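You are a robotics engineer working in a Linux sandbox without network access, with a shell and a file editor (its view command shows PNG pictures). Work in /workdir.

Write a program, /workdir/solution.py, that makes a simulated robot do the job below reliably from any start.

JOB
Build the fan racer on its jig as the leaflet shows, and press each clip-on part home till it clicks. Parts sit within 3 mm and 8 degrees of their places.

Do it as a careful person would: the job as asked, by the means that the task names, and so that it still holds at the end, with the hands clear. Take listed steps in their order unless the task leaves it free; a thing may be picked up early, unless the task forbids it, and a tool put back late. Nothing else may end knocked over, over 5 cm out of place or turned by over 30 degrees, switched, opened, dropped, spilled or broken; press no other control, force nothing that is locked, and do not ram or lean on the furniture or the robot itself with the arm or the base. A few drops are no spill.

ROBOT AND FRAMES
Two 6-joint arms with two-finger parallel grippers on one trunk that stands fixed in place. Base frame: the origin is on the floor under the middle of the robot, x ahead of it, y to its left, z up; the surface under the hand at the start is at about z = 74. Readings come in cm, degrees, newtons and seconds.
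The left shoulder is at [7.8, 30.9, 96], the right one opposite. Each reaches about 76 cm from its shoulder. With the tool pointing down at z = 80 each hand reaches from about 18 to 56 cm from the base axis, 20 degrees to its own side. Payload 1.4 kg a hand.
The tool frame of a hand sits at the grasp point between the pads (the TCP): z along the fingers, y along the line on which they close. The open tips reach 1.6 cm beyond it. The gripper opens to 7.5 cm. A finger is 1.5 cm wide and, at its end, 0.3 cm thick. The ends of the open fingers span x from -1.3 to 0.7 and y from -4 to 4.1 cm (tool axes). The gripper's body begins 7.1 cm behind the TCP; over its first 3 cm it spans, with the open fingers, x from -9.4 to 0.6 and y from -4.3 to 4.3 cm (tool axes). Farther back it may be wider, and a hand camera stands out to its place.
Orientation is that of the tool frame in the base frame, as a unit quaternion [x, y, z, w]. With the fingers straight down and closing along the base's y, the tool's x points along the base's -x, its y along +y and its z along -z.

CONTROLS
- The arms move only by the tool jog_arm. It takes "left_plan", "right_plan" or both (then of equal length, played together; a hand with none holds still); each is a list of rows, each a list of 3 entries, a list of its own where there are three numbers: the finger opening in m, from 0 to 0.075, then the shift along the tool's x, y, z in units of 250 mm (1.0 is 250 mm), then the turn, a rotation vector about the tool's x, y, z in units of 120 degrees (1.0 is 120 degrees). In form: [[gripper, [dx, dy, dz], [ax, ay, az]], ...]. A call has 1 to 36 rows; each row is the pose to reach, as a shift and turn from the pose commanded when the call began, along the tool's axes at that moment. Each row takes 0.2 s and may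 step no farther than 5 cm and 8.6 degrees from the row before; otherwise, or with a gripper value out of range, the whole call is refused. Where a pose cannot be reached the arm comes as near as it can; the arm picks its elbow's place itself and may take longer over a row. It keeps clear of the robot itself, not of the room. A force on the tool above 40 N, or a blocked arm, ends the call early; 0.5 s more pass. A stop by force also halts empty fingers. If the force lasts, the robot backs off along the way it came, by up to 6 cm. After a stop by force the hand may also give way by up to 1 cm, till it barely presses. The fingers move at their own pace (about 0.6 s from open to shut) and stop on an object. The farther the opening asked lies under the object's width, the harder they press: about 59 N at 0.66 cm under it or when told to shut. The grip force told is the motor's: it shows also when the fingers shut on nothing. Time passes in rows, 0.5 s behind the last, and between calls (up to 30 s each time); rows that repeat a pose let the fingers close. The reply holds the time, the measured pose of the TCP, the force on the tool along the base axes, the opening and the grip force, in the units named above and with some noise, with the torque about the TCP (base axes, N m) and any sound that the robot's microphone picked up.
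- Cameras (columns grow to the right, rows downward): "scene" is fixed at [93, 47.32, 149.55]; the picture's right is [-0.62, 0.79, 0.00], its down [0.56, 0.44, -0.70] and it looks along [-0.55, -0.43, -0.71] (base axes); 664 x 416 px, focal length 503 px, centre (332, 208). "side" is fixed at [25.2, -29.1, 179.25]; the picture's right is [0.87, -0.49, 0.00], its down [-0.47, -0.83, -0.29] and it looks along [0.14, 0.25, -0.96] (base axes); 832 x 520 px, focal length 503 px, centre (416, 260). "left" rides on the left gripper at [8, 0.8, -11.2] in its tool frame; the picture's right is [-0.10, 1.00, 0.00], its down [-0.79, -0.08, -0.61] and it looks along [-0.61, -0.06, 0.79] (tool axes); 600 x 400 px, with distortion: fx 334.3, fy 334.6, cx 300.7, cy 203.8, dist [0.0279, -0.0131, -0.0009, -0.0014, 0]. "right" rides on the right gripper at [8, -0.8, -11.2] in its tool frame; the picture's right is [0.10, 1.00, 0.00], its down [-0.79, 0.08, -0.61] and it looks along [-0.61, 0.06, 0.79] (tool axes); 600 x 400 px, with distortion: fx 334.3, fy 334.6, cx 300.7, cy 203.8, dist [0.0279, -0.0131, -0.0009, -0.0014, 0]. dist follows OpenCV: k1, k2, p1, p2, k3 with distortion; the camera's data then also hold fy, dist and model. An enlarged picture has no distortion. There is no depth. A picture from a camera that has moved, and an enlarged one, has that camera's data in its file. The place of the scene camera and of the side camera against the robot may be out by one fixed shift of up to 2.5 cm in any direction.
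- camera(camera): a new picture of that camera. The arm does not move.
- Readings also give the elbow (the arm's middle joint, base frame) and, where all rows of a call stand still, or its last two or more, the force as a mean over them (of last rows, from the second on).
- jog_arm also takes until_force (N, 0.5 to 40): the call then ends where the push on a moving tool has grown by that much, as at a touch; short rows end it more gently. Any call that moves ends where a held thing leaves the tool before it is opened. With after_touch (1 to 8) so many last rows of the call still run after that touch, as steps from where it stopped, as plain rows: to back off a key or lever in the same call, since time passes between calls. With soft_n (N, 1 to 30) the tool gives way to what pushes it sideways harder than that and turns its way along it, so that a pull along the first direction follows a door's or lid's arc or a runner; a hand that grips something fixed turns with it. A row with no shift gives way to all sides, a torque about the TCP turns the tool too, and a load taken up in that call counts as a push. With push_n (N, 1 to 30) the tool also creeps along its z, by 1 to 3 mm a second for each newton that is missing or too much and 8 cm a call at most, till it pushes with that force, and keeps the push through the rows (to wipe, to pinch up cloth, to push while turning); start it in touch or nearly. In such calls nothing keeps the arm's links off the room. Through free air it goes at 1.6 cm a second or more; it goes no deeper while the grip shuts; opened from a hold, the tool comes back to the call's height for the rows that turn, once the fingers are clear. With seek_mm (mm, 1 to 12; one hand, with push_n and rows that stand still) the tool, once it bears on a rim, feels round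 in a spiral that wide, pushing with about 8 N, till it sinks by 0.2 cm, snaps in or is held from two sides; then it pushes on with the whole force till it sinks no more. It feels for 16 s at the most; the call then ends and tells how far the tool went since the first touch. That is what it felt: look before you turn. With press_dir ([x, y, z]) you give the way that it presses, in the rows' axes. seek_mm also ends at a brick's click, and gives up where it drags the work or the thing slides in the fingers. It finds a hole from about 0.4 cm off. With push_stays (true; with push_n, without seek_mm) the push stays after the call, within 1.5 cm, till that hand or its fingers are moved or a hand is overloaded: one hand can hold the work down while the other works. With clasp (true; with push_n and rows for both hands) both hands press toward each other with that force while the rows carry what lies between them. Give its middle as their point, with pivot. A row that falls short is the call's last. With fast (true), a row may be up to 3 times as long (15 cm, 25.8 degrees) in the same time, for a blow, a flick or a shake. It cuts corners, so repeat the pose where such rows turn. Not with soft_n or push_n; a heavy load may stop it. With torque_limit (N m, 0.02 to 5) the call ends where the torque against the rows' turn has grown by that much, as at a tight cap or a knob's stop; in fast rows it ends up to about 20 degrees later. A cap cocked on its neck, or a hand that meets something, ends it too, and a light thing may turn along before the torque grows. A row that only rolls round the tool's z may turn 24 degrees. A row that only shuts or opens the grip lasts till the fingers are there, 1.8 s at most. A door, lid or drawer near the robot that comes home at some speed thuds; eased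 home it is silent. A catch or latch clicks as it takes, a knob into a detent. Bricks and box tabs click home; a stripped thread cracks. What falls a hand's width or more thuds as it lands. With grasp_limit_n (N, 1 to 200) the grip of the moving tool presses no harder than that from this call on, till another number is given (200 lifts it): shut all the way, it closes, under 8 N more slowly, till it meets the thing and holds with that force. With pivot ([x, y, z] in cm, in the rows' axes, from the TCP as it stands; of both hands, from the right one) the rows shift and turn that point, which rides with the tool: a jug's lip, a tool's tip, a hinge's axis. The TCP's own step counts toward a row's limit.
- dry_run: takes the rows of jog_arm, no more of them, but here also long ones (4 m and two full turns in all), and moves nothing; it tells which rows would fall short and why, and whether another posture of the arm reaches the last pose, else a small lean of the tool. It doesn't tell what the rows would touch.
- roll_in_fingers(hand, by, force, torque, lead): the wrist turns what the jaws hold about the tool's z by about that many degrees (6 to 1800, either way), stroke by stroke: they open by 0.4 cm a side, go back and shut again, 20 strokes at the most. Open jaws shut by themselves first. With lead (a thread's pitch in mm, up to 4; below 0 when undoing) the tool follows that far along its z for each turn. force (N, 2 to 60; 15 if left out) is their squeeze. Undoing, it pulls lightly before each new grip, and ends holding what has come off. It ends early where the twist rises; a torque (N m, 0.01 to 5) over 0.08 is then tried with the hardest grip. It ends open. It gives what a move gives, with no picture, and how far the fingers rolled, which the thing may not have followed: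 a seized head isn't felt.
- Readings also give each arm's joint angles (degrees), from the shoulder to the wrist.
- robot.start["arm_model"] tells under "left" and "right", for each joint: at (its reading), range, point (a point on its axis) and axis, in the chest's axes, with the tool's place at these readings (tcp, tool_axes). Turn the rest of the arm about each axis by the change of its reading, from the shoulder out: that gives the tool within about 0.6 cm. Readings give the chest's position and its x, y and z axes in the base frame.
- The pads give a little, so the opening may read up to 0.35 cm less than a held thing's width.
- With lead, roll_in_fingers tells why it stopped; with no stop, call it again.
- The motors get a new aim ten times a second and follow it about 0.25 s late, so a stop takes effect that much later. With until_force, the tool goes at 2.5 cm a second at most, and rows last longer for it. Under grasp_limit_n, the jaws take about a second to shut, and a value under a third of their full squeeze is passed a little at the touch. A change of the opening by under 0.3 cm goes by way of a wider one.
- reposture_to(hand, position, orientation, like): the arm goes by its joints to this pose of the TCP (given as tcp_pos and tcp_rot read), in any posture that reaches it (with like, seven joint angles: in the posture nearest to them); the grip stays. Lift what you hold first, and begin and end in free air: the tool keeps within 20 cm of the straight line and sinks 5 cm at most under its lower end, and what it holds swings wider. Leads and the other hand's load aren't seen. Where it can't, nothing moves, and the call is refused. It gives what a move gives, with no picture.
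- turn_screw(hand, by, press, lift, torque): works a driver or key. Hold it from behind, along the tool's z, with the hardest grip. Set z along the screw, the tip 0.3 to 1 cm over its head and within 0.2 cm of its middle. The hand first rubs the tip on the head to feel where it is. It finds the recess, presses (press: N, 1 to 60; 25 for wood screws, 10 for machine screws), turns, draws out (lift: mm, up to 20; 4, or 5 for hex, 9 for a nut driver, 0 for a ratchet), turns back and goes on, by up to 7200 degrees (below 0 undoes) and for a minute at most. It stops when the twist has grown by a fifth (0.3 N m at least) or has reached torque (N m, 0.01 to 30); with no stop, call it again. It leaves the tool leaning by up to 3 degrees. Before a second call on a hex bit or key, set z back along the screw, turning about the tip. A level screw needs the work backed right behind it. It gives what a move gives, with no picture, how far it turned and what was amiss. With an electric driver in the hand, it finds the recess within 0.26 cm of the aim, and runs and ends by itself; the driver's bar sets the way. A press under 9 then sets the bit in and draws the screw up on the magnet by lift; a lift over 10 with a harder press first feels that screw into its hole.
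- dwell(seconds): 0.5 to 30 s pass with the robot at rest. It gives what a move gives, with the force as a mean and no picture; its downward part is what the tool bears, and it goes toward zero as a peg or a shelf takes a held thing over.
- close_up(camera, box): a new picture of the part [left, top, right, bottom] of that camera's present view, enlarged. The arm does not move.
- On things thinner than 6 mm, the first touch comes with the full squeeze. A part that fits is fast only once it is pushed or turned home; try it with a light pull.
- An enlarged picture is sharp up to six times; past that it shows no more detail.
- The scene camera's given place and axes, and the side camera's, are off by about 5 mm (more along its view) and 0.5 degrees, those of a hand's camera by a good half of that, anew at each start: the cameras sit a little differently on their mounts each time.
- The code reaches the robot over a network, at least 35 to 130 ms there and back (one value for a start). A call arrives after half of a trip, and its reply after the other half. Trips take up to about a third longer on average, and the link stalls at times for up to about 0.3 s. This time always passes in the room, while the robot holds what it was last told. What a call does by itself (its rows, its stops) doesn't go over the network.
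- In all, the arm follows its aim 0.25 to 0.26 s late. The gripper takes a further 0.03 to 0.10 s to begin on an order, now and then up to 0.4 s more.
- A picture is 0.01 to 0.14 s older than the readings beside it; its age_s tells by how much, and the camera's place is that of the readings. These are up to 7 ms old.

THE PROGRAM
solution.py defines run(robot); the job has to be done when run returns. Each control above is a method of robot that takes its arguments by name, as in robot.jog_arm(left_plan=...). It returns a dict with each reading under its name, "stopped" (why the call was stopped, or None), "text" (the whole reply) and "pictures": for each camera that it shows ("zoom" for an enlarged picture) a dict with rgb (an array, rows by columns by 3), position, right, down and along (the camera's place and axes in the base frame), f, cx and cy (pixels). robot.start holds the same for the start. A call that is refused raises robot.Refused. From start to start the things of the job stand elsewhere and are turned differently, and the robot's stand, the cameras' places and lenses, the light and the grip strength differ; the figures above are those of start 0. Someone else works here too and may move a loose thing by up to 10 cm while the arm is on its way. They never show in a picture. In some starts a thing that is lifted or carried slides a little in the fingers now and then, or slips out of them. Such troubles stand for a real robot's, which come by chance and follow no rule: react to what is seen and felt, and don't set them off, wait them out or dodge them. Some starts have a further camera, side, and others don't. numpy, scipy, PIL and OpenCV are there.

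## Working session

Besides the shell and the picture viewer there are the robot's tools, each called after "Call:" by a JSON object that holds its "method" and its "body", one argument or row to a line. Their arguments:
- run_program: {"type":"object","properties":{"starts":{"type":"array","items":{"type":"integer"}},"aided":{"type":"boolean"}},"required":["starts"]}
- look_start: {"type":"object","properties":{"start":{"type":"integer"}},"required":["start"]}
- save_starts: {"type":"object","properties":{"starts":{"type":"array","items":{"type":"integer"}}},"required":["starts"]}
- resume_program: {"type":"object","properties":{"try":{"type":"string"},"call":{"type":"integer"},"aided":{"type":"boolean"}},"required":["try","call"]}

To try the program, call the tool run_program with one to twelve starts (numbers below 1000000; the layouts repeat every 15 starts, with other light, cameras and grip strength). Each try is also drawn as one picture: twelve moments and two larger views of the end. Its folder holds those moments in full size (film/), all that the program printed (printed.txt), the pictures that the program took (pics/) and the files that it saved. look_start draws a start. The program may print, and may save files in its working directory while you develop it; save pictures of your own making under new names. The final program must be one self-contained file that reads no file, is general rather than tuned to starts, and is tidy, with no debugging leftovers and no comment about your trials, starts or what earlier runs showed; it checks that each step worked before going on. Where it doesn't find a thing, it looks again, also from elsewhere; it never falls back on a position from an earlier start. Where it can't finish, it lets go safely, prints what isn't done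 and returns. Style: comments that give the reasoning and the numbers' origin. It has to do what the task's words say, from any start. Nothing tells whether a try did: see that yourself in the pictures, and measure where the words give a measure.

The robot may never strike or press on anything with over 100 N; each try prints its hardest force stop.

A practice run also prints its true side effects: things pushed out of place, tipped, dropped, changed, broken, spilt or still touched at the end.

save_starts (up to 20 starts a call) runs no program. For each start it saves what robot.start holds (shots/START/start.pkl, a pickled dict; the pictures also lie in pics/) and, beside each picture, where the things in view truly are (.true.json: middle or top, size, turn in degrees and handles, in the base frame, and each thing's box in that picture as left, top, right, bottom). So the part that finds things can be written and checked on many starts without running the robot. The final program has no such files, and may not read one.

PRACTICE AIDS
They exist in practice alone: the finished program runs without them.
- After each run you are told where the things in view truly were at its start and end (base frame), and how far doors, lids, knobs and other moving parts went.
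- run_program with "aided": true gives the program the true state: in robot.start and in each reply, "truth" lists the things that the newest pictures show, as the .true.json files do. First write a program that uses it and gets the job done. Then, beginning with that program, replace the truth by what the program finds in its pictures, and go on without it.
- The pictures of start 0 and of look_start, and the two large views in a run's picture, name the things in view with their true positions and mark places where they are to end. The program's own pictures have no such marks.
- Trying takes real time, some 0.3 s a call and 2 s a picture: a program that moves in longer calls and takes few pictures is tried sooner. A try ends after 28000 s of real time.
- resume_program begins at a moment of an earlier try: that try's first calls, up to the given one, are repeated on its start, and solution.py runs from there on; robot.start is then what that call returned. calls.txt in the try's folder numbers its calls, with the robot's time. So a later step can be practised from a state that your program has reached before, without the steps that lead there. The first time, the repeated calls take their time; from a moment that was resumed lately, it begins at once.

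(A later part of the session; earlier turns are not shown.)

```bash
cd /workdir && cat src/e_plan.py
```

```text
# ---------------------------------------------------------------------------------------------
# Planning: where there is room for the gripper, and how a part gets from where it lies to its seat.
# ---------------------------------------------------------------------------------------------
def finger_points():
    """Points on the fingers' edges and faces at an opening of 0, and how much of a further opening each
    goes along with. Near the tips they lie so close that no wall of the kit passes between them."""
    points = []
    for depth in (0, 0.25, 0.5, 0.8, 1.1, 1.4, 1.8, 2.2, 2.7, 3.2, 3.8, 4.4, 5.1, 5.8, 6.6):
        back, inner, outer = (np.interp(depth, TIP - FINGER[:, 0], FINGER[:, k]) for k in (1, 2, 3))
        points += [(x, inner, TIP - depth, 0) for x in np.linspace(back, 0.6, 2 if depth else 4)]
        points += [(x, outer, TIP - depth, 1) for x in np.linspace(back, 0.6, 3 if depth else 4)]
        points += [(x, 0.7 * outer, TIP - depth, 0.2) for x in np.linspace(back, 0.6, 2 if depth else 4) if depth < 1]
    points = np.vstack([np.array(points) * (1, s, 1, 1) for s in BOTH])
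    return points[:, :3], points[:, 3]


def bulk_points():
    """Points on the gripper's body, the wrist behind it, and the camera with its rod."""
    body = [(x, y, z) for x, y, z in product(np.linspace(-9.4, 0.7, 7), np.linspace(-4.8, 4.8, 7), (-6.9, -9, -11))
            if z > -7 or x in (-9.4, 0.7) or abs(y) > 4.7]
    wrist = [(4.5 * np.cos(a) - WRIST_TO_TCP[0], 4.5 * np.sin(a), z) for a in np.arange(10) * np.pi / 5 for z in (-14, -17, -21)]
    camera = [(8.3 + x, y, z - 11.5) for x, z in ((1.5, 0), (0, 1.5), (-1.5, 0), (0, -1.5)) for y in (-1.8, 0, 1.8)]
    return np.array(body + wrist + camera + [(x, 0, -11) for x in (2, 3.5, 5)])


FINGER_POINTS, OUTER = finger_points()
BULK_POINTS = bulk_points()


class Space:
    """A map of the heights of some things in hundredths of a cm, kept once for each of some margins around them."""
    CELL, XS, YS = 0.1, np.arange(5, 90, 0.1), np.arange(-66, 66, 0.1)
    MARGINS = np.array([0, 0.1, 0.2, 0.3, 0.5, 0.9, 2.0])

    def __init__(self, solids):
        top = np.zeros((len(self.XS), len(self.YS)), np.float32)
        for shape, T in solids:
            np.maximum(top, skyline(shape, T, self.XS, self.YS), out=top)
        self.layers = [np.round(100 * top).astype(np.int16)]
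        for more in np.diff(self.MARGINS):
            disc = cv2.getStructuringElement(cv2.MORPH_ELLIPSE, (2 * round(more / self.CELL) + 1,) * 2)
            self.layers.append(cv2.dilate(self.layers[-1], disc) + np.int16(round(60 * more)))

    def cells(self, points):
        rows, columns = (np.clip((points[..., k] - line[0]) / self.CELL + 0.5, 0, len(line) - 1).astype(np.int32)
                         for k, line in enumerate((self.XS, self.YS)))
        return rows * len(self.YS) + columns

    def height(self, points, layer=0):
        return self.layers[layer].take(self.cells(points)) / np.float32(100)

    def clearance(self, points, layer):
        """How high the lowest of each set of points is over that layer."""
        return (points[..., 2] - self.height(points, layer)).min(-1)

    def level(self, points, layers):
        """How many of these layers each set of points is above."""
        cells, left, count = self.cells(points), np.arange(len(points)), np.zeros(len(points), int)
        for layer in layers:
            left = left[(100 * points[left, :, 2] > self.layers[layer].take(cells[left])).all(-1)]
            count[left] += 1
        return count


def gripper_points(tools, widths, spare):
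    """The points of the fingers, from where they hold to spare outside that, and of the bulk, at some tool poses."""
    tools = tools.astype(np.float32)
    fingers = np.tile(FINGER_POINTS.astype(np.float32), (len(tools), 1, 1))
    fingers[..., 1] += np.sign(FINGER_POINTS[:, 1]) * (np.reshape(widths, (-1, 1)) / 2 + spare * OUTER)
    return [p @ tools[:, :3, :3].swapaxes(1, 2) + tools[:, None, :3, 3] for p in (fingers, BULK_POINTS.astype(np.float32))]


def stance_costs(arm, space, tools, widths, spare, away):
    """What speaks against each of some tool poses (inf where it can't be taken). The fingers must have room
    to open by spare, and the tool to stand off by away (in the world's axes)."""
    costs, widths = np.full(len(tools), np.inf), np.broadcast_to(widths, len(tools))
    chosen = np.flatnonzero(tools[:, 2, 2] < 0)
    off = tools[chosen].copy()
    off[:, :3, 3] += np.broadcast_to(away, (len(tools), 3))[chosen]
    joints, joints_off = arm.flex.angles(tools[chosen]), arm.flex.angles(off)
    joints, joints_off = (j - arm.flex.values[:6] for j in (joints, joints_off))
    left = np.minimum(leeway(joints), leeway(joints_off) + 2)
    wrist = tools[chosen, :3, 3] - tools[chosen, :3, :3] @ WRIST_TO_TCP - shoulder_of(arm.side)
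    fine = (left > 2) & (norm(wrist[:, :2], axis=1) > 18) & (wrist[:, 1] * SIDES[arm.side] > -48)     # clear of itself and the other arm
    chosen, left, elbow = chosen[fine], left[fine], joints[fine, 2]
    # The pose may yet have to be corrected by some degrees, a stretched arm is hard to steer, and a leaning
    # tool gives its camera a grazing view.
    costs[chosen] = 1.5 * np.exp(-(left - 2) / 5) + 2.5 * np.exp(-(elbow - 35) / 12)
    costs[chosen] += 3 * (1 + tools[chosen, 2, 2]) + 4 * np.maximum(-tools[chosen, 2, 0] - 0.5, 0)
    for some in np.array_split(chosen, len(chosen) // 500 + 1):
        fingers, bulk = gripper_points(tools[some], widths[some], spare)
        costs[some] += np.array([np.inf, 7, 3.5, 1.5, 0.5, 0])[space.level(fingers, range(5))]
        costs[some] += np.array([np.inf, 4, 1, 0])[space.level(bulk, (4, 5, 6))]
    return costs


def pinch_grasps(pieces, frame, low, high, slack, dislike):
    """All grasps on the two faces of a part that lie at the heights low and high in some frame: for each
    the tool's pose in the part's frame, the middle of the pads' touch, the width, its weakness and its family."""
    cell, corners = 0.1, apply(frame, pieces.hull)
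    us, vs = (np.arange(c.min() - 2.45, c.max() + 2.5, cell) for c in corners.T[:2])
    top, bottom = skyline(pieces, frame, us, vs), -skyline(pieces, np.diag([1, 1, -1, 1]) @ frame, us, vs)
    faces = ((np.abs(top - high) < slack) & (np.abs(bottom - low) < slack)).astype(np.float32)
    blocked = ((top > high + 0.07) | (bottom < low - 0.07)).astype(np.float32)
    grid = np.stack(np.meshgrid(us, vs, indexing="ij"), -1)
    offsets = np.stack(np.mgrid[-70:71, -70:71], -1) * cell
    total = lambda image, mask: cv2.filter2D(image, -1, mask.astype(np.float32), borderType=cv2.BORDER_CONSTANT)
    found = []
    for angle, flip in product(rad(np.arange(0, 360, 6)), BOTH):
        z = np.array([np.cos(angle), np.sin(angle), 0])
        R = np.array([np.cross(flip * EZ, z), flip * EZ, z]).T
        x, depth = offsets @ R[:2, 0], -offsets @ z[:2]
        outline = lambda grown: (depth > -grown) & (x < 0.6 + grown) & (x > -0.58 - 0.9 * depth - 1.3 * grown)
        pad = (outline(-0.15) & (x > -0.9) & (depth < 2.6))[42:-42, 42:-42]
        count = total(faces, pad)
        good = (count > 3.5) & (total(blocked, outline(0.15)) + total(faces, outline(0) & (depth > 3.2)) < 0.5)
        for step in range(2, 9):
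            rows, columns = (step * k for k in np.nonzero(good[::step, ::step]))
            if len(rows) <= 70:
                break
        count = count[rows, columns]
        u, v, squares = (total(faces * np.float32(g), pad)[rows, columns] / count for g in (grid[..., 0], grid[..., 1], (grid ** 2).sum(-1)))
        # A wide patch of touch keeps the part from turning between the pads, and a large one forgives a miss.
        # One that lies only along the pads' rims may squirt the part away.
        weakness = 0.6 / np.sqrt(np.maximum(squares - u * u - v * v, 0.004)) + 0.4 / (cell * np.sqrt(count)) + dislike
        weakness += 4 * np.exp(-total(faces, pad & outline(-0.4)[42:-42, 42:-42])[rows, columns] / 3)
        for tip, middle, weak in zip(grid[rows, columns], zip(u, v), weakness):
            tool = pose(R, np.r_[tip, (low + high) / 2] - TIP * z)
            if ((corners - tool[:3, 3]) @ z).min() > -6:        # nothing reaches the gripper's body
                found.append((inv(frame) @ tool, apply(inv(frame), (*middle, (low + high) / 2)), high - low, weak, angle + 7 * flip + 20 * high))
    return found


def propeller_grasps():
    """The propeller has no two faces to pinch. It is held at three points of its rim: one finger on a blade's
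    tip, the other across the two other blades, for which the fingers lean till their slanting edges lie nearly flat.
    On its post they reach well under the blades; should it lie on the mat, they can only skim that."""
    found = []
    for way, tilt, heel, weakness in [(way, tilt, -0.1, 2) for way in BOTH for tilt in (36, 40, 44)] + [(1, 42, 0.1, 6), (1, 43, 0.12, 6)]:
        frame = turn(EZ, 8 - 2 * way)       # its x runs from the one finger to the other
        z = np.array([0, way * np.sin(rad(tilt)), -np.cos(rad(tilt))])
        x = np.array([0, way * np.cos(rad(tilt)), np.sin(rad(tilt))])
        rise = 4.2 * np.tan(rad(48 - tilt))
        corner = np.array([-0.6, 1.98 * way, heel if heel > 0 else min(heel, (0.5 if way > 0 else -0.1) - rise)])
        tool = pose(np.array([x, np.cross(z, x), z]).T, corner + 0.58 * x - TIP * z)
        found.append((frame @ tool, np.array([0, 0, 0.5]), 5.5, weakness, 100 * way + tilt))
    return found


def touches(shape, axes):
    """The poses, with some given axes in a shape's frame, in which the shut fingertips come down on its top;
    the points that they touch; and what speaks against each: a slope or a brink, and a lever to tip it."""
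    line, spots = np.arange(-14, 14, 0.05), np.arange(-2.4, 2.5, 0.2)
    top, cross = np.maximum(skyline(shape, np.eye(4), line, line), -20), cv2.getStructuringElement(cv2.MORPH_CROSS, (3, 3))
    tips = np.vstack([list(product(np.linspace(-0.58, 0.6, 9), np.linspace(-0.3, 0.3, 5), [TIP])), FINGER_POINTS]) - TIP * EZ
    found = [(np.zeros((0, 4, 4)), np.zeros((0, 3)), np.zeros(0))]
    for R in axes:
        points = (tips @ R.T).astype(np.float32)
        rows, columns = (np.round((spots[:, None] + points[:, k] - line[0]) / 0.05).astype(int) for k in (0, 1))
        lifts = top[rows[:, None], columns] - points[:, 2]
        lift = lifts.max(-1)
        middles, bearing = np.dstack([*np.meshgrid(spots, spots, indexing="ij"), lift]), lifts > lift[..., None] - 0.04
        touched = middles + bearing.astype(np.float32) @ points / bearing.sum(-1, keepdims=True)
        doubt = 12 * np.maximum(cv2.dilate(lift, cross) - lift, lift - cv2.erode(lift, cross)) + 1.5 * norm(touched[..., :2], axis=-1)
        good = (doubt < 7) & (lift > 0)
        tools = np.tile(pose(R), (good.sum(), 1, 1))
        tools[:, :3, 3] = middles[good] - TIP * R[:, 2]
        found.append((tools, touched[good], doubt[good]))
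    return [np.concatenate(column) for column in zip(*found)]


class Grasps:
    """The grasps of one kind of part, as arrays."""

    def __init__(self, kind):
        found = [grasp for pinch in KINDS[kind].pinches for grasp in pinch_grasps(FELT_SHAPES[kind], *pinch)] or propeller_grasps()
        self.tool, self.touch, self.width, self.weakness, family = (np.array(column, float) for column in zip(*found))
        self.family, self.alike = np.unique(family, return_inverse=True)[1], KINDS[kind].alike

    def blame(self, number):
        """A grasp that has failed would fail again, and so would those that come from within 15 degrees of it."""
        axes = (self.alike @ self.tool[number])[:, :3]
        like = (self.tool[:, :3, 2] @ axes[..., 2].T > 0.965) & (np.abs(self.tool[:, :3, 1] @ axes[..., 1].T) > 0.9)
        self.weakness += 2 * like.any(1)

    def best(self, costs, count):
        """The cheapest few grasps of each family, i.e. of each way to come at a pair of faces."""
        order = np.lexsort((costs, self.family))
        rank = np.arange(len(order)) - np.searchsorted(self.family[order], self.family[order])
        return order[(rank < count) & np.isfinite(costs[order])]


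def resting(shape, down):
    """The direction in a shape that ends up pointing down when it is let go with this one down."""
    planes = ConvexHull(shape.hull).equations
    weights = shape.skin[2].sum(0)
    depths = -planes @ np.r_[weights @ shape.skin[0] / weights.sum(), 1]
    for _ in range(12):     # it tips onto the facet that is under its middle, again and again
        down = planes[(planes[:, :3] @ down / depths).argmax(), :3]
    return down


def stances(arm, space, poses, alike, tools, widths, spare, away=None):
    """For each pose of a part and each grasp: the cost, and the number of the part's best look-alike.
    The tool stands off by away, or else 4 cm back."""
    frames, costs = (poses[:, None] @ alike).reshape(-1, 1, 4, 4), []
    for some in np.array_split(frames, min(len(frames) * len(tools) // 10000 + 1, len(frames))):
        world = (some @ tools).reshape(-1, 4, 4)
        off = 4 * world[:, :3, :3] @ BACK if away is None else away
        costs.append(stance_costs(arm, space, world, np.broadcast_to(widths, (len(some), len(tools))).ravel(), spare, off))
    costs = np.concatenate(costs).reshape(len(poses), len(alike), len(tools))
    return costs.min(1), costs.argmin(1)


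class Route:
    """The ways of one part to its seat. Where no grasp suits both the place where it lies and the seat,
    it is set down on the mat in between, turned or righted, and taken anew by either hand.
    With some points to keep from, it is only to be put aside."""
    DETOUR, TAKING_SPARE, PUTTING_SPARE = 4.0, 0.3, 0.15

    def __init__(self, arms, space, mat, part, grasps, seat, keep_from=()):
        self.arms, self.space, self.mat, self.part, self.seat, self.keep_from = arms, space, mat, part, seat, keep_from
        self.kind, self.grasps = KINDS[part.kind], grasps
        g = self.grasps
        self.taking = {arm: self.takes(arm, part.node.T[None], g.tool, g.width)[0][0] + g.weakness for arm in arms}
        self.seating = {arm: self.seats(arm, g.tool, g.width, g.touch)[0] + g.weakness for arm in arms}
        self.few = np.unique(np.concatenate([g.best(c, 1) for c in (g.weakness, *self.taking.values(), *self.seating.values())]))

    def takes(self, arm, poses, tools, widths):
        return stances(arm, self.space, poses, self.kind.alike, tools, widths, self.TAKING_SPARE)

    def puts(self, arm, poses, tools, widths):
        return stances(arm, self.space, poses, self.kind.alike, tools, widths, self.PUTTING_SPARE, 3 * EZ)

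    def seats(self, arm, tools, widths, touches):
        """A part that is held off its middle tends to tip as it is pressed, and one that is held high is aimed badly."""
        heights = np.unique([0, self.kind.drop])
        costs, spin = stances(arm, self.space, np.array([moved(self.seat, h * EZ) for h in heights]), self.kind.spins,
                              tools, widths, self.PUTTING_SPARE, 3 * self.seat[:3, 2])
        costs = (costs + 6 * heights[:, None]).min(0)
        return costs + norm(touches[:, :2], axis=1) * (0.6 if self.kind.clips else 0.2) + 0.15 * np.abs(touches[:, 2]), spin[-1]

    def spots(self, count):
        """Some well spread places on the mat with room around them, as near as may be to both arms."""
        space, size = self.space, norm(self.part.shape.hull[:, :2], axis=1).max()
        free = cv2.distanceTransform((np.abs(space.layers[0] / 100 - MAT_Z) < 0.1).astype(np.uint8), cv2.DIST_L2, 5).ravel() * space.CELL
        places = apply(self.mat, [(x, y, 0) for x in np.arange(-13, 14) for y in np.arange(-34, 35)])
        room = free[space.cells(places)] - size
        merit = np.where(room > 0.8, np.minimum(room, 3.5) - 0.1 * np.abs(places[:, 0] - 40) - 0.05 * np.abs(places[:, 1]), -np.inf)
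        for point in self.keep_from:
            merit[norm(places - point, axis=1) < 13] = -np.inf
        found = []
        while len(found) < count and np.isfinite(merit.max()):
            found.append(places[merit.argmax()])
            merit[norm(places - found[-1], axis=1) < 7] = -np.inf
        return found

    def postures(self):
        """The ways for the part to lie in between, each with the ways to be let go so that it falls that way.
        One regrasp turns it by a quarter at most, so from its back it goes by way of a side."""
        shape, down = self.part.shape, -self.part.node.T[2, :3]
        if down[2] < -0.7:
            return [(np.eye(4), [np.eye(4)])]
        downs = [-EZ]
        for start in [down] + [s * axis for axis in (EX, EY) for s in BOTH if down[2] > 0.5]:
            if all(np.max(self.kind.alike[:, :3, :3] @ resting(shape, start) @ other) < 0.9 for other in downs):
                downs.append(resting(shape, start))
        found = []
        for side in downs:
            lying = pose(aligning(side, -EZ))
            leans = [turn(axis, 13 * s) @ lying for axis in (EX, EY) for s in BOTH
                     if resting(shape, -(turn(axis, 16 * s) @ lying)[2, :3]) @ side > 0.98]
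            found.append((lying, [lying] + leans * bool(side @ down < 0.7)))
        return found

    @cached_property
    def rests(self):
        """Poses to let the part go in, the cost of going on from each, and that of going by one with each of the few grasps."""
        hull, g, postures = self.part.shape.hull, self.grasps, self.postures()
        stand = lambda T: shift(0, 0, -apply(T, hull)[:, 2].min()) @ T
        lying, let_go, falls_to, risks = [], [], [], []
        for spot, (posture, leans) in product(self.spots(6 if len(postures) < 3 else 3), postures):
            for yaw in turns(EZ, 12)[:max(12 // ((posture @ self.kind.alike @ inv(posture))[:, 2, 2] > 0.99).sum(), 1)]:
                let_go += [shift(*spot) @ yaw @ stand(lean) for lean in leans]
                falls_to += [len(lying)] * len(leans)
                risks += [self.DETOUR] + [self.DETOUR + 2] * (len(leans) - 1)
                lying.append(shift(*spot) @ yaw @ stand(posture))
        lying, let_go = np.reshape(lying, (-1, 4, 4)), np.reshape(let_go, (-1, 4, 4))
        few = g.tool[self.few], g.width[self.few]
        taking = {arm: self.takes(arm, lying, *few)[0] + g.weakness[self.few] for arm in self.arms}
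        putting = {arm: self.puts(arm, let_go, *few)[0] for arm in self.arms}
        via = dict.fromkeys(self.arms, np.inf)
        for _ in range(len(postures) + 1):
            values = np.min([(taking[arm] + np.minimum(self.seating[arm][self.few], via[arm])).min(1) for arm in self.arms], 0)
            values = np.minimum(values, 60)[falls_to] + risks       # a dead end is still a place to put it
            via = {arm: (putting[arm] + values[:, None]).min(0, initial=np.inf) for arm in self.arms}
        return let_go, values, via

    @cached_property
    def start(self):
        """The best way to take the part up: the cost of the whole way, the arm and the grasp's number."""
        totals = {arm: self.taking[arm] + (np.inf if len(self.keep_from) else self.seating[arm]) for arm in self.arms}
        least = sum(min(c.min() for c in costs.values()) for costs in (self.taking, self.seating))
        if np.isfinite([c.min() for c in self.taking.values()]).any() and not min(c.min() for c in totals.values()) < least + self.DETOUR + 2:
            for arm, total in totals.items():
                total[self.few] = np.minimum(total[self.few], self.taking[arm][self.few] + self.rests[2][arm])
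        arm = min(totals, key=lambda a: totals[a].min())
        return totals[arm].min(), arm, totals[arm].argmin()

    @cached_property
    def facing(self):
        """The look-alike of the lying part that this grasp goes for."""
        _, arm, number = self.start
        return self.kind.alike[self.takes(arm, self.part.node.T[None], self.grasps.tool[[number]], self.grasps.width[number])[1].item()]

    @property
    def first_stance(self):
        return self.part.node.T @ self.facing @ self.grasps.tool[self.start[2]]

    def goal(self, arm, tool, number, to_seat=True):
        """Where to bring the part when a grasp has the tool at this pose in it: its pose there, and whether
        that is the seat. None if there is no place for it."""
        g = self.grasps
        cost, spin = (a.item() for a in self.seats(arm, tool[None], g.width[number], g.touch[[number]]))
        cost = cost + g.weakness[number] if to_seat and not len(self.keep_from) else np.inf
        if not cost < min(c.min() for c in self.seating.values()) + self.DETOUR + 3:
            let_go, values, _ = self.rests
            costs, alike = (a[:, 0] for a in self.puts(arm, let_go, tool[None], g.width[number]))
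            if (costs + values).min(initial=np.inf) + 1 < cost:
                best = (costs + values).argmin()
                return let_go[best] @ self.kind.alike[alike[best]], False
        return (self.seat @ self.kind.spins[spin], True) if np.isfinite(cost) else None
```

```bash
cd /workdir && cat src/g_bench.py
```

```text
# ---------------------------------------------------------------------------------------------
# The bench: what is where, and how the hands look and move about on it.
# ---------------------------------------------------------------------------------------------
class Trouble(Exception):
    """A step didn't work; the part has to be looked for again."""


class Part(Thing):
    """A part of the kit. It is sure once it has been inspected closely, till something touches it."""

    def __init__(self, kind, T):
        super().__init__(SHAPES[kind], T, 0)
        self.kind, self.sure, self.step, self.clipped = kind, False, None, False

    @property
    def centre(self):
        return apply(self.node.T, self.shape.middle)


def spread_of(degrees, cm, axes=np.eye(3)):
    both = np.kron(np.eye(2), axes)
    return both @ np.diag(np.r_[rad(np.ones(3) * degrees), np.ones(3) * cm] ** 2) @ both.T


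def tool_axes(heading, tilt, roll=0):
    """The tool pointing down, leant outward by tilt along a heading, and rolled."""
    return turn(EZ, heading) @ turn(EY, 180 - tilt) @ turn(EZ, roll)


def hand_model(opening):
    """What the hand hides from its own camera."""
    return Shape(fingers_model(opening, HIDDEN, 0.1) + [box((-9.4, 0.7), (-4.8, 4.8), (-11, -6.9), HIDDEN, trust=0)])


def leaning(slants, step):
    """Frames whose z points down, straight or at some slants toward headings a step apart, each rolled in many ways."""
    ways = [(0, 0)] + list(product(range(0, 360, step), slants))
    return np.array([tool_axes(heading, slant, roll) for heading, slant in ways for roll in range(0, 360, 20)])


SIGHT_LINES, PRODDING_LINES = leaning((15, 30, 42, 54), 30), leaning((14, 28, 40, 50, 60, 68), 15)
PAST_THE_TIPS = unit([0, -0.15, 1])     # a ray of a hand's camera that passes just beyond the fingertips


class Listener:
    """Stands in for the robot and counts the clips that hold: one snaps as it takes and pops as it lets go."""

    def __init__(self, robot):
        self.robot, self.start, self.refused = robot, robot.start, robot.Refused
        self.snaps = self.clicks = 0

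    def __getattr__(self, control):
        def call(**arguments):
            reply = getattr(self.robot, control)(**arguments)
            for line in reply["text"].splitlines():
                if line.startswith("heard"):
                    self.snaps += line.count("snap")
                    self.clicks += line.count("snap") - line.count("pop")
                    LOG(f" <{line[7:]} {control} t={reply.get('time')}>", end="")  #D
            return reply
        return call


class Bench:
    """The robot, and what it knows of the things on the table."""

    def __init__(self, robot):
        self.robot = Listener(robot)
        self.arms = [Arm(self.robot, side) for side in SIDES]
        self.rng, self.tints = np.random.default_rng(0), dict.fromkeys(SIDES, np.zeros(3))
        self.parts, self.hands, self.lost, self.shunned, self.mapped = [], [], [], [], (None, None)
        self.arm, self.held, self.hold, self.leaflet = self.arms[0], None, None, None

    def lay_out(self, mat):
        """Besides the table there are the beam that bears the arms, and the walls of the room beside it."""
        self.mat, self.car = mat, mat @ CHASSIS_ON_MAT
        self.chassis = Thing(CHASSIS_SHAPE, self.car)
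        self.fixed = [Thing(MAT_SHAPE, mat, lines=MAT_LINES), self.chassis]
        self.room = [([box((0, 14), (-42, 42), (0, 91), ROOM)], np.eye(4)),
                     ([box((-70, 70), (s * 62, s * 90), (-70, 70), ROOM) for s in BOTH], mat)]

    @property
    def things(self):
        return self.fixed + self.parts + self.hands

    def space(self, *without, unknown=()):
        """The heights of all that isn't held. Unknown are places where a part as tall as the guard might stand."""
        solids = [(t.shape, t.node.T) for t in self.things if t not in (*without, self.held)] + self.room
        # The leaflet stands somewhere behind the mat; till it has been seen, all of that side is left alone.
        leaflets = [self.leaflet] if self.leaflet is not None else [self.mat @ shift(19, y, -1.2) for y in (-12, 20)]
        solids += [(LEAFLET_SHAPE, T) for T in leaflets]
        if len(unknown):
            (x0, y0, _), (x1, y1, _) = unknown.min(0), unknown.max(0)
            solids.append(([box((x0 - 2, x1 + 2), (y0 - 2, y1 + 2), (TABLE_Z, MAT_Z + 8.5), ROOM)], np.eye(4)))
        key = np.round([T @ np.r_[shape[0].middle, 1] + T[0] for shape, T in solids], 2).tolist()
        if key != self.mapped[0]:
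            self.mapped = key, Space(solids)
        return self.mapped[1]

    # ---- moving

    def check(self, reply):
        if reply["stopped"]:
            raise Trouble(f"the arm was stopped: {reply['stopped']}")

    def way_to(self, arm, goal, space):
        """The true angles on a swing to a pose, drawn up and in as far as it takes to pass 2 cm clear of everything."""
        start, end = arm.angles, arm.flex.angles(goal)
        load = apply(arm.eye @ self.hold, self.held.shape.hull) if self.held and arm is self.arm else np.zeros((0, 3))
        ramp, best = np.linspace(0, 1, 40)[:, None], None
        for up, fold in ((0, 0), (4, 3), (8, 4), (8, 12), (14, 8), (14, 20), (22, 15), (22, 30), (32, 30), (32, 50)):
            raised = [np.clip(a + (0, -up, fold, (up - fold) / 2, 0, 0), np.minimum(LOWEST, a), np.maximum(HIGHEST, a)) for a in (start, end)]
            corners = [start, *raised, end]
            way = np.vstack([a + (b - a) * ramp[::step] for a, b, step in zip(corners, corners[1:], (3, 1, 3))])
            tools = arm.flex.tool(way)
            carried = load @ tools[:, :3, :3].swapaxes(1, 2) + tools[:, None, :3, 3]
            points = np.concatenate([*gripper_points(tools, max(arm.opening, arm.width), 0), carried], 1)
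            steps = np.array([apart(a, b) for a, b in zip(tools, tools[1:])])
            rows = np.r_[0, np.cumsum((steps / (4.2, 7.4)).max(1) + 1e-9)]
            wide, near = space.clearance(points, 6), space.clearance(points, 4)
            wanted = np.minimum(np.minimum(wide[0] + rows, wide[-1] + rows[-1] - rows), 1.0)
            wrists = tools[:, :3, 3] - tools[:, :3, :3] @ WRIST_TO_TCP - shoulder_of(arm.side)
            short = max((wanted - wide).max(), 3 * (min(near[0], near[-1], 0.5) - near).max(), 17 - norm(wrists[:, :2], axis=1).min())
            if best is None or short < best[0]:
                best = short, way, rows
            if short < 0.2:
                break
        short, way, rows = best
        if short > 1.5: self.log(f"   (way short by {short:.1f})")  #D
        marks = np.r_[np.linspace(0, max(rows[-1] - 0.4, 0), int(rows[-1]) + 2)[1:], rows[-1]]
        return np.array([np.interp(marks, rows, joint) for joint in way.T]).T

    def swing(self, arm, goal, space):
        for _ in range(2):
            self.check(arm.follow(self.way_to(arm, goal, space), rest=1))
            if not arm.astray:
                return
            self.log("   (astray)", arm.joints, inverse(arm.side, arm.aim))  #D
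            arm.regain_aim()
        raise Trouble(f"the {arm.side} arm doesn't get where it is sent")

    def park(self, arm, space):
        side = SIDES[arm.side]
        goal = moved(tool_axes(30 * side, 10), (29, 44 * side, 101))
        if norm(arm.tool[:3, 3] - goal[:3, 3]) > 8:
            self.swing(arm, goal, space)

    def travel(self, arm, goal, space=None):
        """Brings one arm to a pose; the other makes way first."""
        space = space or self.space()
        for other in self.arms:
            if other is not arm:
                self.park(other, space)
        self.arm = arm
        self.swing(arm, goal, space)

    # ---- looking

    def picture(self, camera, view=None, point=None, radius=0):
        """A camera's whole picture, or the part of a view of it that lies within radius of a point."""
        height, width = self.robot.start["pictures"][camera]["rgb"].shape[:2]
        size = np.array([width, height])
        middle, half = size / 2, size / 2
        if view is not None:
            half = half * np.clip(radius * view.f / norm(point - view.eye.T[:3, 3]) / half[1], 1 / 6, 1)
            middle = np.clip(view.pixels(point), half, size - half)
        return self.robot.close_up(camera=camera, box=[int(v) for v in np.r_[middle - half, middle + half]])["pictures"]["zoom"]

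    def closer(self, view, point, radius):
        return View(self.picture(self.arm.side, view, point, radius), view.eye, view.tint, view.hand)

    def expect(self, view):
        """Places the hand's camera, and the part that is held, where the arm's readings put them."""
        arm = self.arm
        view.slopes = arm.flex.slopes(arm.joints, arm.slack, arm.eye[:3, 3])
        view.eye = Node(arm.tool @ arm.eye, spread=view.slopes @ arm.flex.spread @ view.slopes.T)
        if self.held:
            self.held.node = Node(view.eye.T @ self.hold)
        view.tint = mat_tint(view, self.things)

    def hand_view(self):
        """A picture of the hand's camera, with the camera placed by the mat and the chassis in it. Where
        those aren't made out, it isn't locked and stays where the readings put it."""
        arm = self.arm
        picture = self.picture(arm.side)
        arm.note_pose(camera_pose(picture) @ inv(arm.eye_read))
        arm.flex.unsettle(0.04)
        view, spread = View(picture, None, self.tints[arm.side], (hand_model(arm.width), inv(arm.eye))), arm.flex.spread.copy()
        for again in range(3):
            self.expect(view)
            at_point = arm.flex.slopes(arm.joints, arm.slack, 6 * EZ)[3:]
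            doubt = np.sqrt(np.trace(at_point @ arm.flex.spread @ at_point.T))
            if doubt > 0.7 or again:
                align_roughly(view, self.things, self.rng)
                view.tint = mat_tint(view, self.things)
            fit = Fit([view], self.things, (1.2, 0.7, 0.4, 0.2) if doubt > 0.3 or again else (0.5, 0.25))
            # A fit that has gone astray finds under a tenth of the edges. One that is a square of the mat off misses the chassis.
            (lines, line_count, _), (edges, edge_count, _) = fit.support(printed=True), fit.support(self.chassis)
            view.locked = (edges > 0.25 and edge_count > 30) or (lines > 0.2 and line_count > 15 and doubt < 2 and (edges > 0.1 or edge_count < 60))
            if view.locked:
                self.tints[arm.side] = view.tint
                return view
            arm.flex.unsettle(0.3)
        self.log(f"   (unlocked {lines:.2f}/{line_count} {edges:.2f}/{edge_count} doubt {doubt:.1f})", self.shots + 1)  #D
        arm.flex.spread = spread
        self.expect(view)
        return view

    def look(self):
        """A view from where the hand is, which also tells the arm more about itself."""
        view = self.hand_view()
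        fit = None  #D
        if view.locked:
            fit = Fit([view], self.things, (0.12,))
            self.arm.flex.learn(view.slopes, view.eye)
        self.watch(fit, [view])  #D
        view.eye = Node(view.eye.T)
        return view

    def measure(self, part, belief):
        """Measures a lying part anew, from a belief (a node), and returns the share of its edges that were found."""
        view = self.hand_view()
        part.node = belief
        views, weight, part.weight = [view, self.closer(view, part.centre, part.shape.radius + 0.8)], part.weight, 1.0
        fit = Fit(views, self.things, (0.4, 0.2, 0.1, 0.06))
        self.watch(fit, views)  #D
        self.arm.flex.learn(view.slopes, view.eye)
        part.node, part.weight = Node(part.node.T), weight
        return fit.support(part)[0]

    def calibrate(self, arm, space):
        """Looks at the chassis from two postures, and finds the open fingers in the picture, which tells how
        the camera sits on its mount."""
        side, locks = SIDES[arm.side], 0
        for ahead, aside, tilt, roll in ((-8, 8, 12, 0), (-10, 8, 28, 25), (-12, 3, 20, -20), (-9, 12, 10, 40), (-13, 6, 30, 0)):
            self.travel(arm, moved(tool_axes(-10 * side, tilt, roll * side), self.car[:3, 3] + (ahead, aside * side, 13)), space)
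            view = self.look()
            locks += view.locked
            if locks < 2 or not view.locked:
                continue
            view.hand = None
            fingers = Thing(fingers_model(arm.width, BLACK), Node(view.eye.T @ inv(arm.eye), 0.25, 0.3))
            fit = Fit([view], self.things + [fingers], (0.6, 0.35, 0.2, 0.1, 0.06), spacing=4)
            self.log("cal", arm.side, round(fit.support(fingers)[0], 2), arm.flex.values[33:36], arm.flex.values[:6])  #D
            if fit.support(fingers)[0] > 0.3:
                before, arm.eye = arm.eye, inv(fingers.node.T) @ view.eye.T
                arm.flex.values[36:] = gap(arm.flex.mounts()[1] @ before @ inv(arm.eye), np.eye(4))
                return
        if locks < 2:
            raise Trouble(f"the {arm.side} camera doesn't make out the chassis")

    # ---- finding the parts

    def lookouts(self, arm, space, eyes):
        """The tool poses that put a camera's ray past the fingertips along the z of some frames, and their costs."""
        tools = eyes @ pose(aligning(PAST_THE_TIPS, EZ)) @ inv(arm.eye)
        costs = stance_costs(arm, space, tools, WIDEST, 0, 0 * EZ)
        costs[space.clearance(gripper_points(tools, WIDEST, 0)[0], 6) < 0] = np.inf
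        return tools, costs

    def look_at(self, point, radius, earlier):
        """Views a point from close by and aslant, from a side that the earlier views don't show."""
        space, ways, options = self.space(), -SIGHT_LINES[:, :3, 2], []
        dislike = 8 * np.abs(ways[:, 2] - (0.68 if earlier else 0.8))
        dislike += 5 * (space.clearance(point + ways[:, None] * (radius + np.arange(0.5, 12, 0.5))[:, None], 3) < 0)
        for view in earlier:
            dislike += 12 * np.maximum(ways @ unit(view.eye.T[:3, 3] - point) - 0.65, 0)
        for arm, distance in product(self.arms, (19, 23, 28, 34)):
            tools, costs = self.lookouts(arm, space, shift(*point) @ SIGHT_LINES @ shift(0, 0, -distance))
            costs += dislike + distance / 4 + norm(arm.flex.angles(tools) - arm.angles, axis=1) / 80 + (arm is not self.arm)
            options.append((costs.min(), arm, tools[costs.argmin()]))
        cost, arm, tool = min(options, key=lambda option: option[0])
        if not np.isfinite(cost):
            raise Trouble("neither camera gets a sight of it")
        arm.opening = WIDEST
        self.travel(arm, tool, space)
        return self.look()

    def tour(self, space, places):
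        """A few pairs of an arm and a tool pose from which the cameras see some places about twice each."""
        options, sights, prices = [], [], []
        for arm in self.arms:
            eyes = self.rng.choice(SIGHT_LINES, 4000)
            eyes[:, :3, 3] = self.rng.choice(places, 4000) - eyes[:, :3, 2] * self.rng.uniform(24, 34, (4000, 1))
            tools, costs = self.lookouts(arm, space, eyes)
            tools, costs = tools[costs < 5], costs[costs < 5]
            view = View(self.robot.start["pictures"][arm.side], Node(arm.eye))
            grid = view.grid(10).swapaxes(0, 1)
            free = cast(arm.eye[:3, 3], view.rays(grid.reshape(-1, 2)), [(hand_model(0), np.eye(4))])[1] < 0
            free = cv2.erode(np.pad(free.reshape(grid.shape[:2]), 1).astype(np.uint8), np.ones((5, 5)))
            pixels = view.pixels((places - tools[:, None, :3, 3]) @ tools[:, :3, :3])
            cells = np.clip(pixels / 10 + 1, 0, np.array(free.shape) - 1).astype(int)
            rays = (tools @ arm.eye)[:, None, :3, 3] - places
            sharp = np.minimum(30 / norm(rays, axis=-1), 1) ** 2 * (unit(rays)[..., 2] > 0.55)
            options += [(arm, tool) for tool in tools]
            sights.append(free[cells[..., 0], cells[..., 1]] * sharp)
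            prices.append(costs)
        sights, prices, need, chosen = np.vstack(sights), np.concatenate(prices), np.ones(len(places)), []
        while options and len(chosen) < 18 and np.mean(need > 0.2) > 0.02:
            best = (sights @ need / (1 + prices / 8)).argmax()
            chosen.append(options[best])
            need, prices[best] = need * (1 - 0.75 * sights[best]), np.inf
        return sorted(chosen, key=lambda option: (option[0].side, -abs(option[1][1, 3])))

    def places(self, point, reach, ground):
        """A grid of the places within reach of a point, a centimetre over the ground. Nothing lies
        beyond the table's near edge, and the arms reach nothing that is far behind the mat."""
        low, high = apply(self.mat, [(-19.5, -58, 0), (28, 58, 0)])
        xs, ys, _ = (np.arange(max(c - reach, a), min(c + reach, b), 0.5) for c, a, b in zip(np.clip(point, low, high), low, high))
        grid = level_grid(xs, ys, 0.0)
        grid[..., 2] = np.maximum(ground.height(grid), TABLE_Z) + 1
        return grid

    def ground(self):
        """What a loose part may lie on."""
        return Space([(t.shape, t.node.T) for t in self.fixed + [part for part in self.parts if part.step is not None]])

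    def missing(self):
        kinds = [kind for kind, _ in STEPS]
        for part in self.parts:
            kinds.remove(part.kind)
        return kinds

    def forget(self, part):
        self.log("   LOST", part.kind, apply(inv(self.mat), part.centre))  #D
        self.parts.remove(part)
        self.lost.append(part.centre)

    def clues(self, views, but=None):
        """The clues in some views for what isn't known. Loose parts that they show to be gone are forgotten."""
        clues = [Clues(view, self.fixed) for view in views]
        for part in [part for part in self.parts if part is not but and part.step is None and is_gone(clues, part)]:
            self.forget(part)
        known = [part for part in self.parts if part is not but] + ([] if self.leaflet is None else [Thing(LEAFLET_SHAPE, self.leaflet)])
        for clue, thing in product(clues, known):
            clue.cover(thing)
        return clues

    def survey(self, point, reach):
        """Looks over the table within reach of a point for the parts that are missing."""
        ground, views = self.ground(), []
        places = self.places(point, reach, ground)
        likely = places[::6, ::6].reshape(-1, 3)
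        likely = likely[(np.abs(apply(inv(self.mat), likely)[:, :2]) < (21, 46)).all(1) | (reach < 30)]
        space = self.space(unknown=likely)
        for arm, tool in self.tour(space, likely):
            arm.opening = 0.0       # shut fingers hide less
            self.travel(arm, tool, space)
            views.append(self.look())
        clues = self.clues(views)
        if self.leaflet is None and reach > 30:
            self.leaflet = find_leaflet(clues, self.mat)
            clues = self.clues(views)
        found = identify(clues, places, self.missing(), ground, self.rng, self.shunned) if clues else []
        self.log(f"survey {reach}: {len(views)} views", "" if reach > 30 else [(k, (inv(self.mat) @ T)[:2, 3].round().tolist()) for k, T in found], end=" ")  #D
        self.parts += [Part(kind, T) for kind, T in found]
        self.log("missing", self.missing())  #D

    def inspect(self, part):
        """Finds out just how a part lies, from as many sides as it takes; it is forgotten if it isn't there."""
        views, close, verdict, ground = [], [], None, self.ground()
        centre, radius = part.centre, part.shape.radius
        for count in range(1, 7):
            views.append(self.look_at(centre, radius, views))
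            close.append(self.closer(views[-1], centre, radius + 1.5))
            self.watch(None, close[-1:], 1)  #D
            if count < 2:
                continue
            clues = self.clues(views, but=part)
            searches = [Search(part.kind, clues, patch, ground, self.rng)
                        for patch in patches(clues, self.places(centre, 4 + radius / 2, ground), KINDS[part.kind].paint)]
            search = max(searches, key=lambda s: s.merit, default=None)
            if search is None or search.share < 0.08:
                break
            verdict = Verdict(search, close, [Thing(t.shape, t.node.T, 0) for t in self.things if t is not part])
            found = apply(verdict.T if verdict.support > 0.2 else search.poses[0], part.shape.middle)
            # A close-up that was aimed beside the part shows too little of it.
            centred, centre = norm(found - centre) < 2 or count > 2, found
            if verdict.support > 0.28 and verdict.margin > 0.04 and centred or count > 3 and verdict.support < 0.2:
                break
        self.log(f" inspect {part.kind} {count} views", verdict and f"sup {verdict.support:.2f} margin {verdict.margin:.2f} at {apply(inv(self.mat), centre).round(1)} tilt {deg(np.arccos(min(verdict.T[2, 2], 1))):.0f}", self.shots)  #D
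        if verdict is None or verdict.support < 0.2:
            self.shunned += [(part.kind, centre)] * (verdict is not None)
            self.forget(part)
            raise Trouble(f"the {part.kind} isn't where it was thought to be")
        part.node, part.sure = Node(verdict.T), True
```

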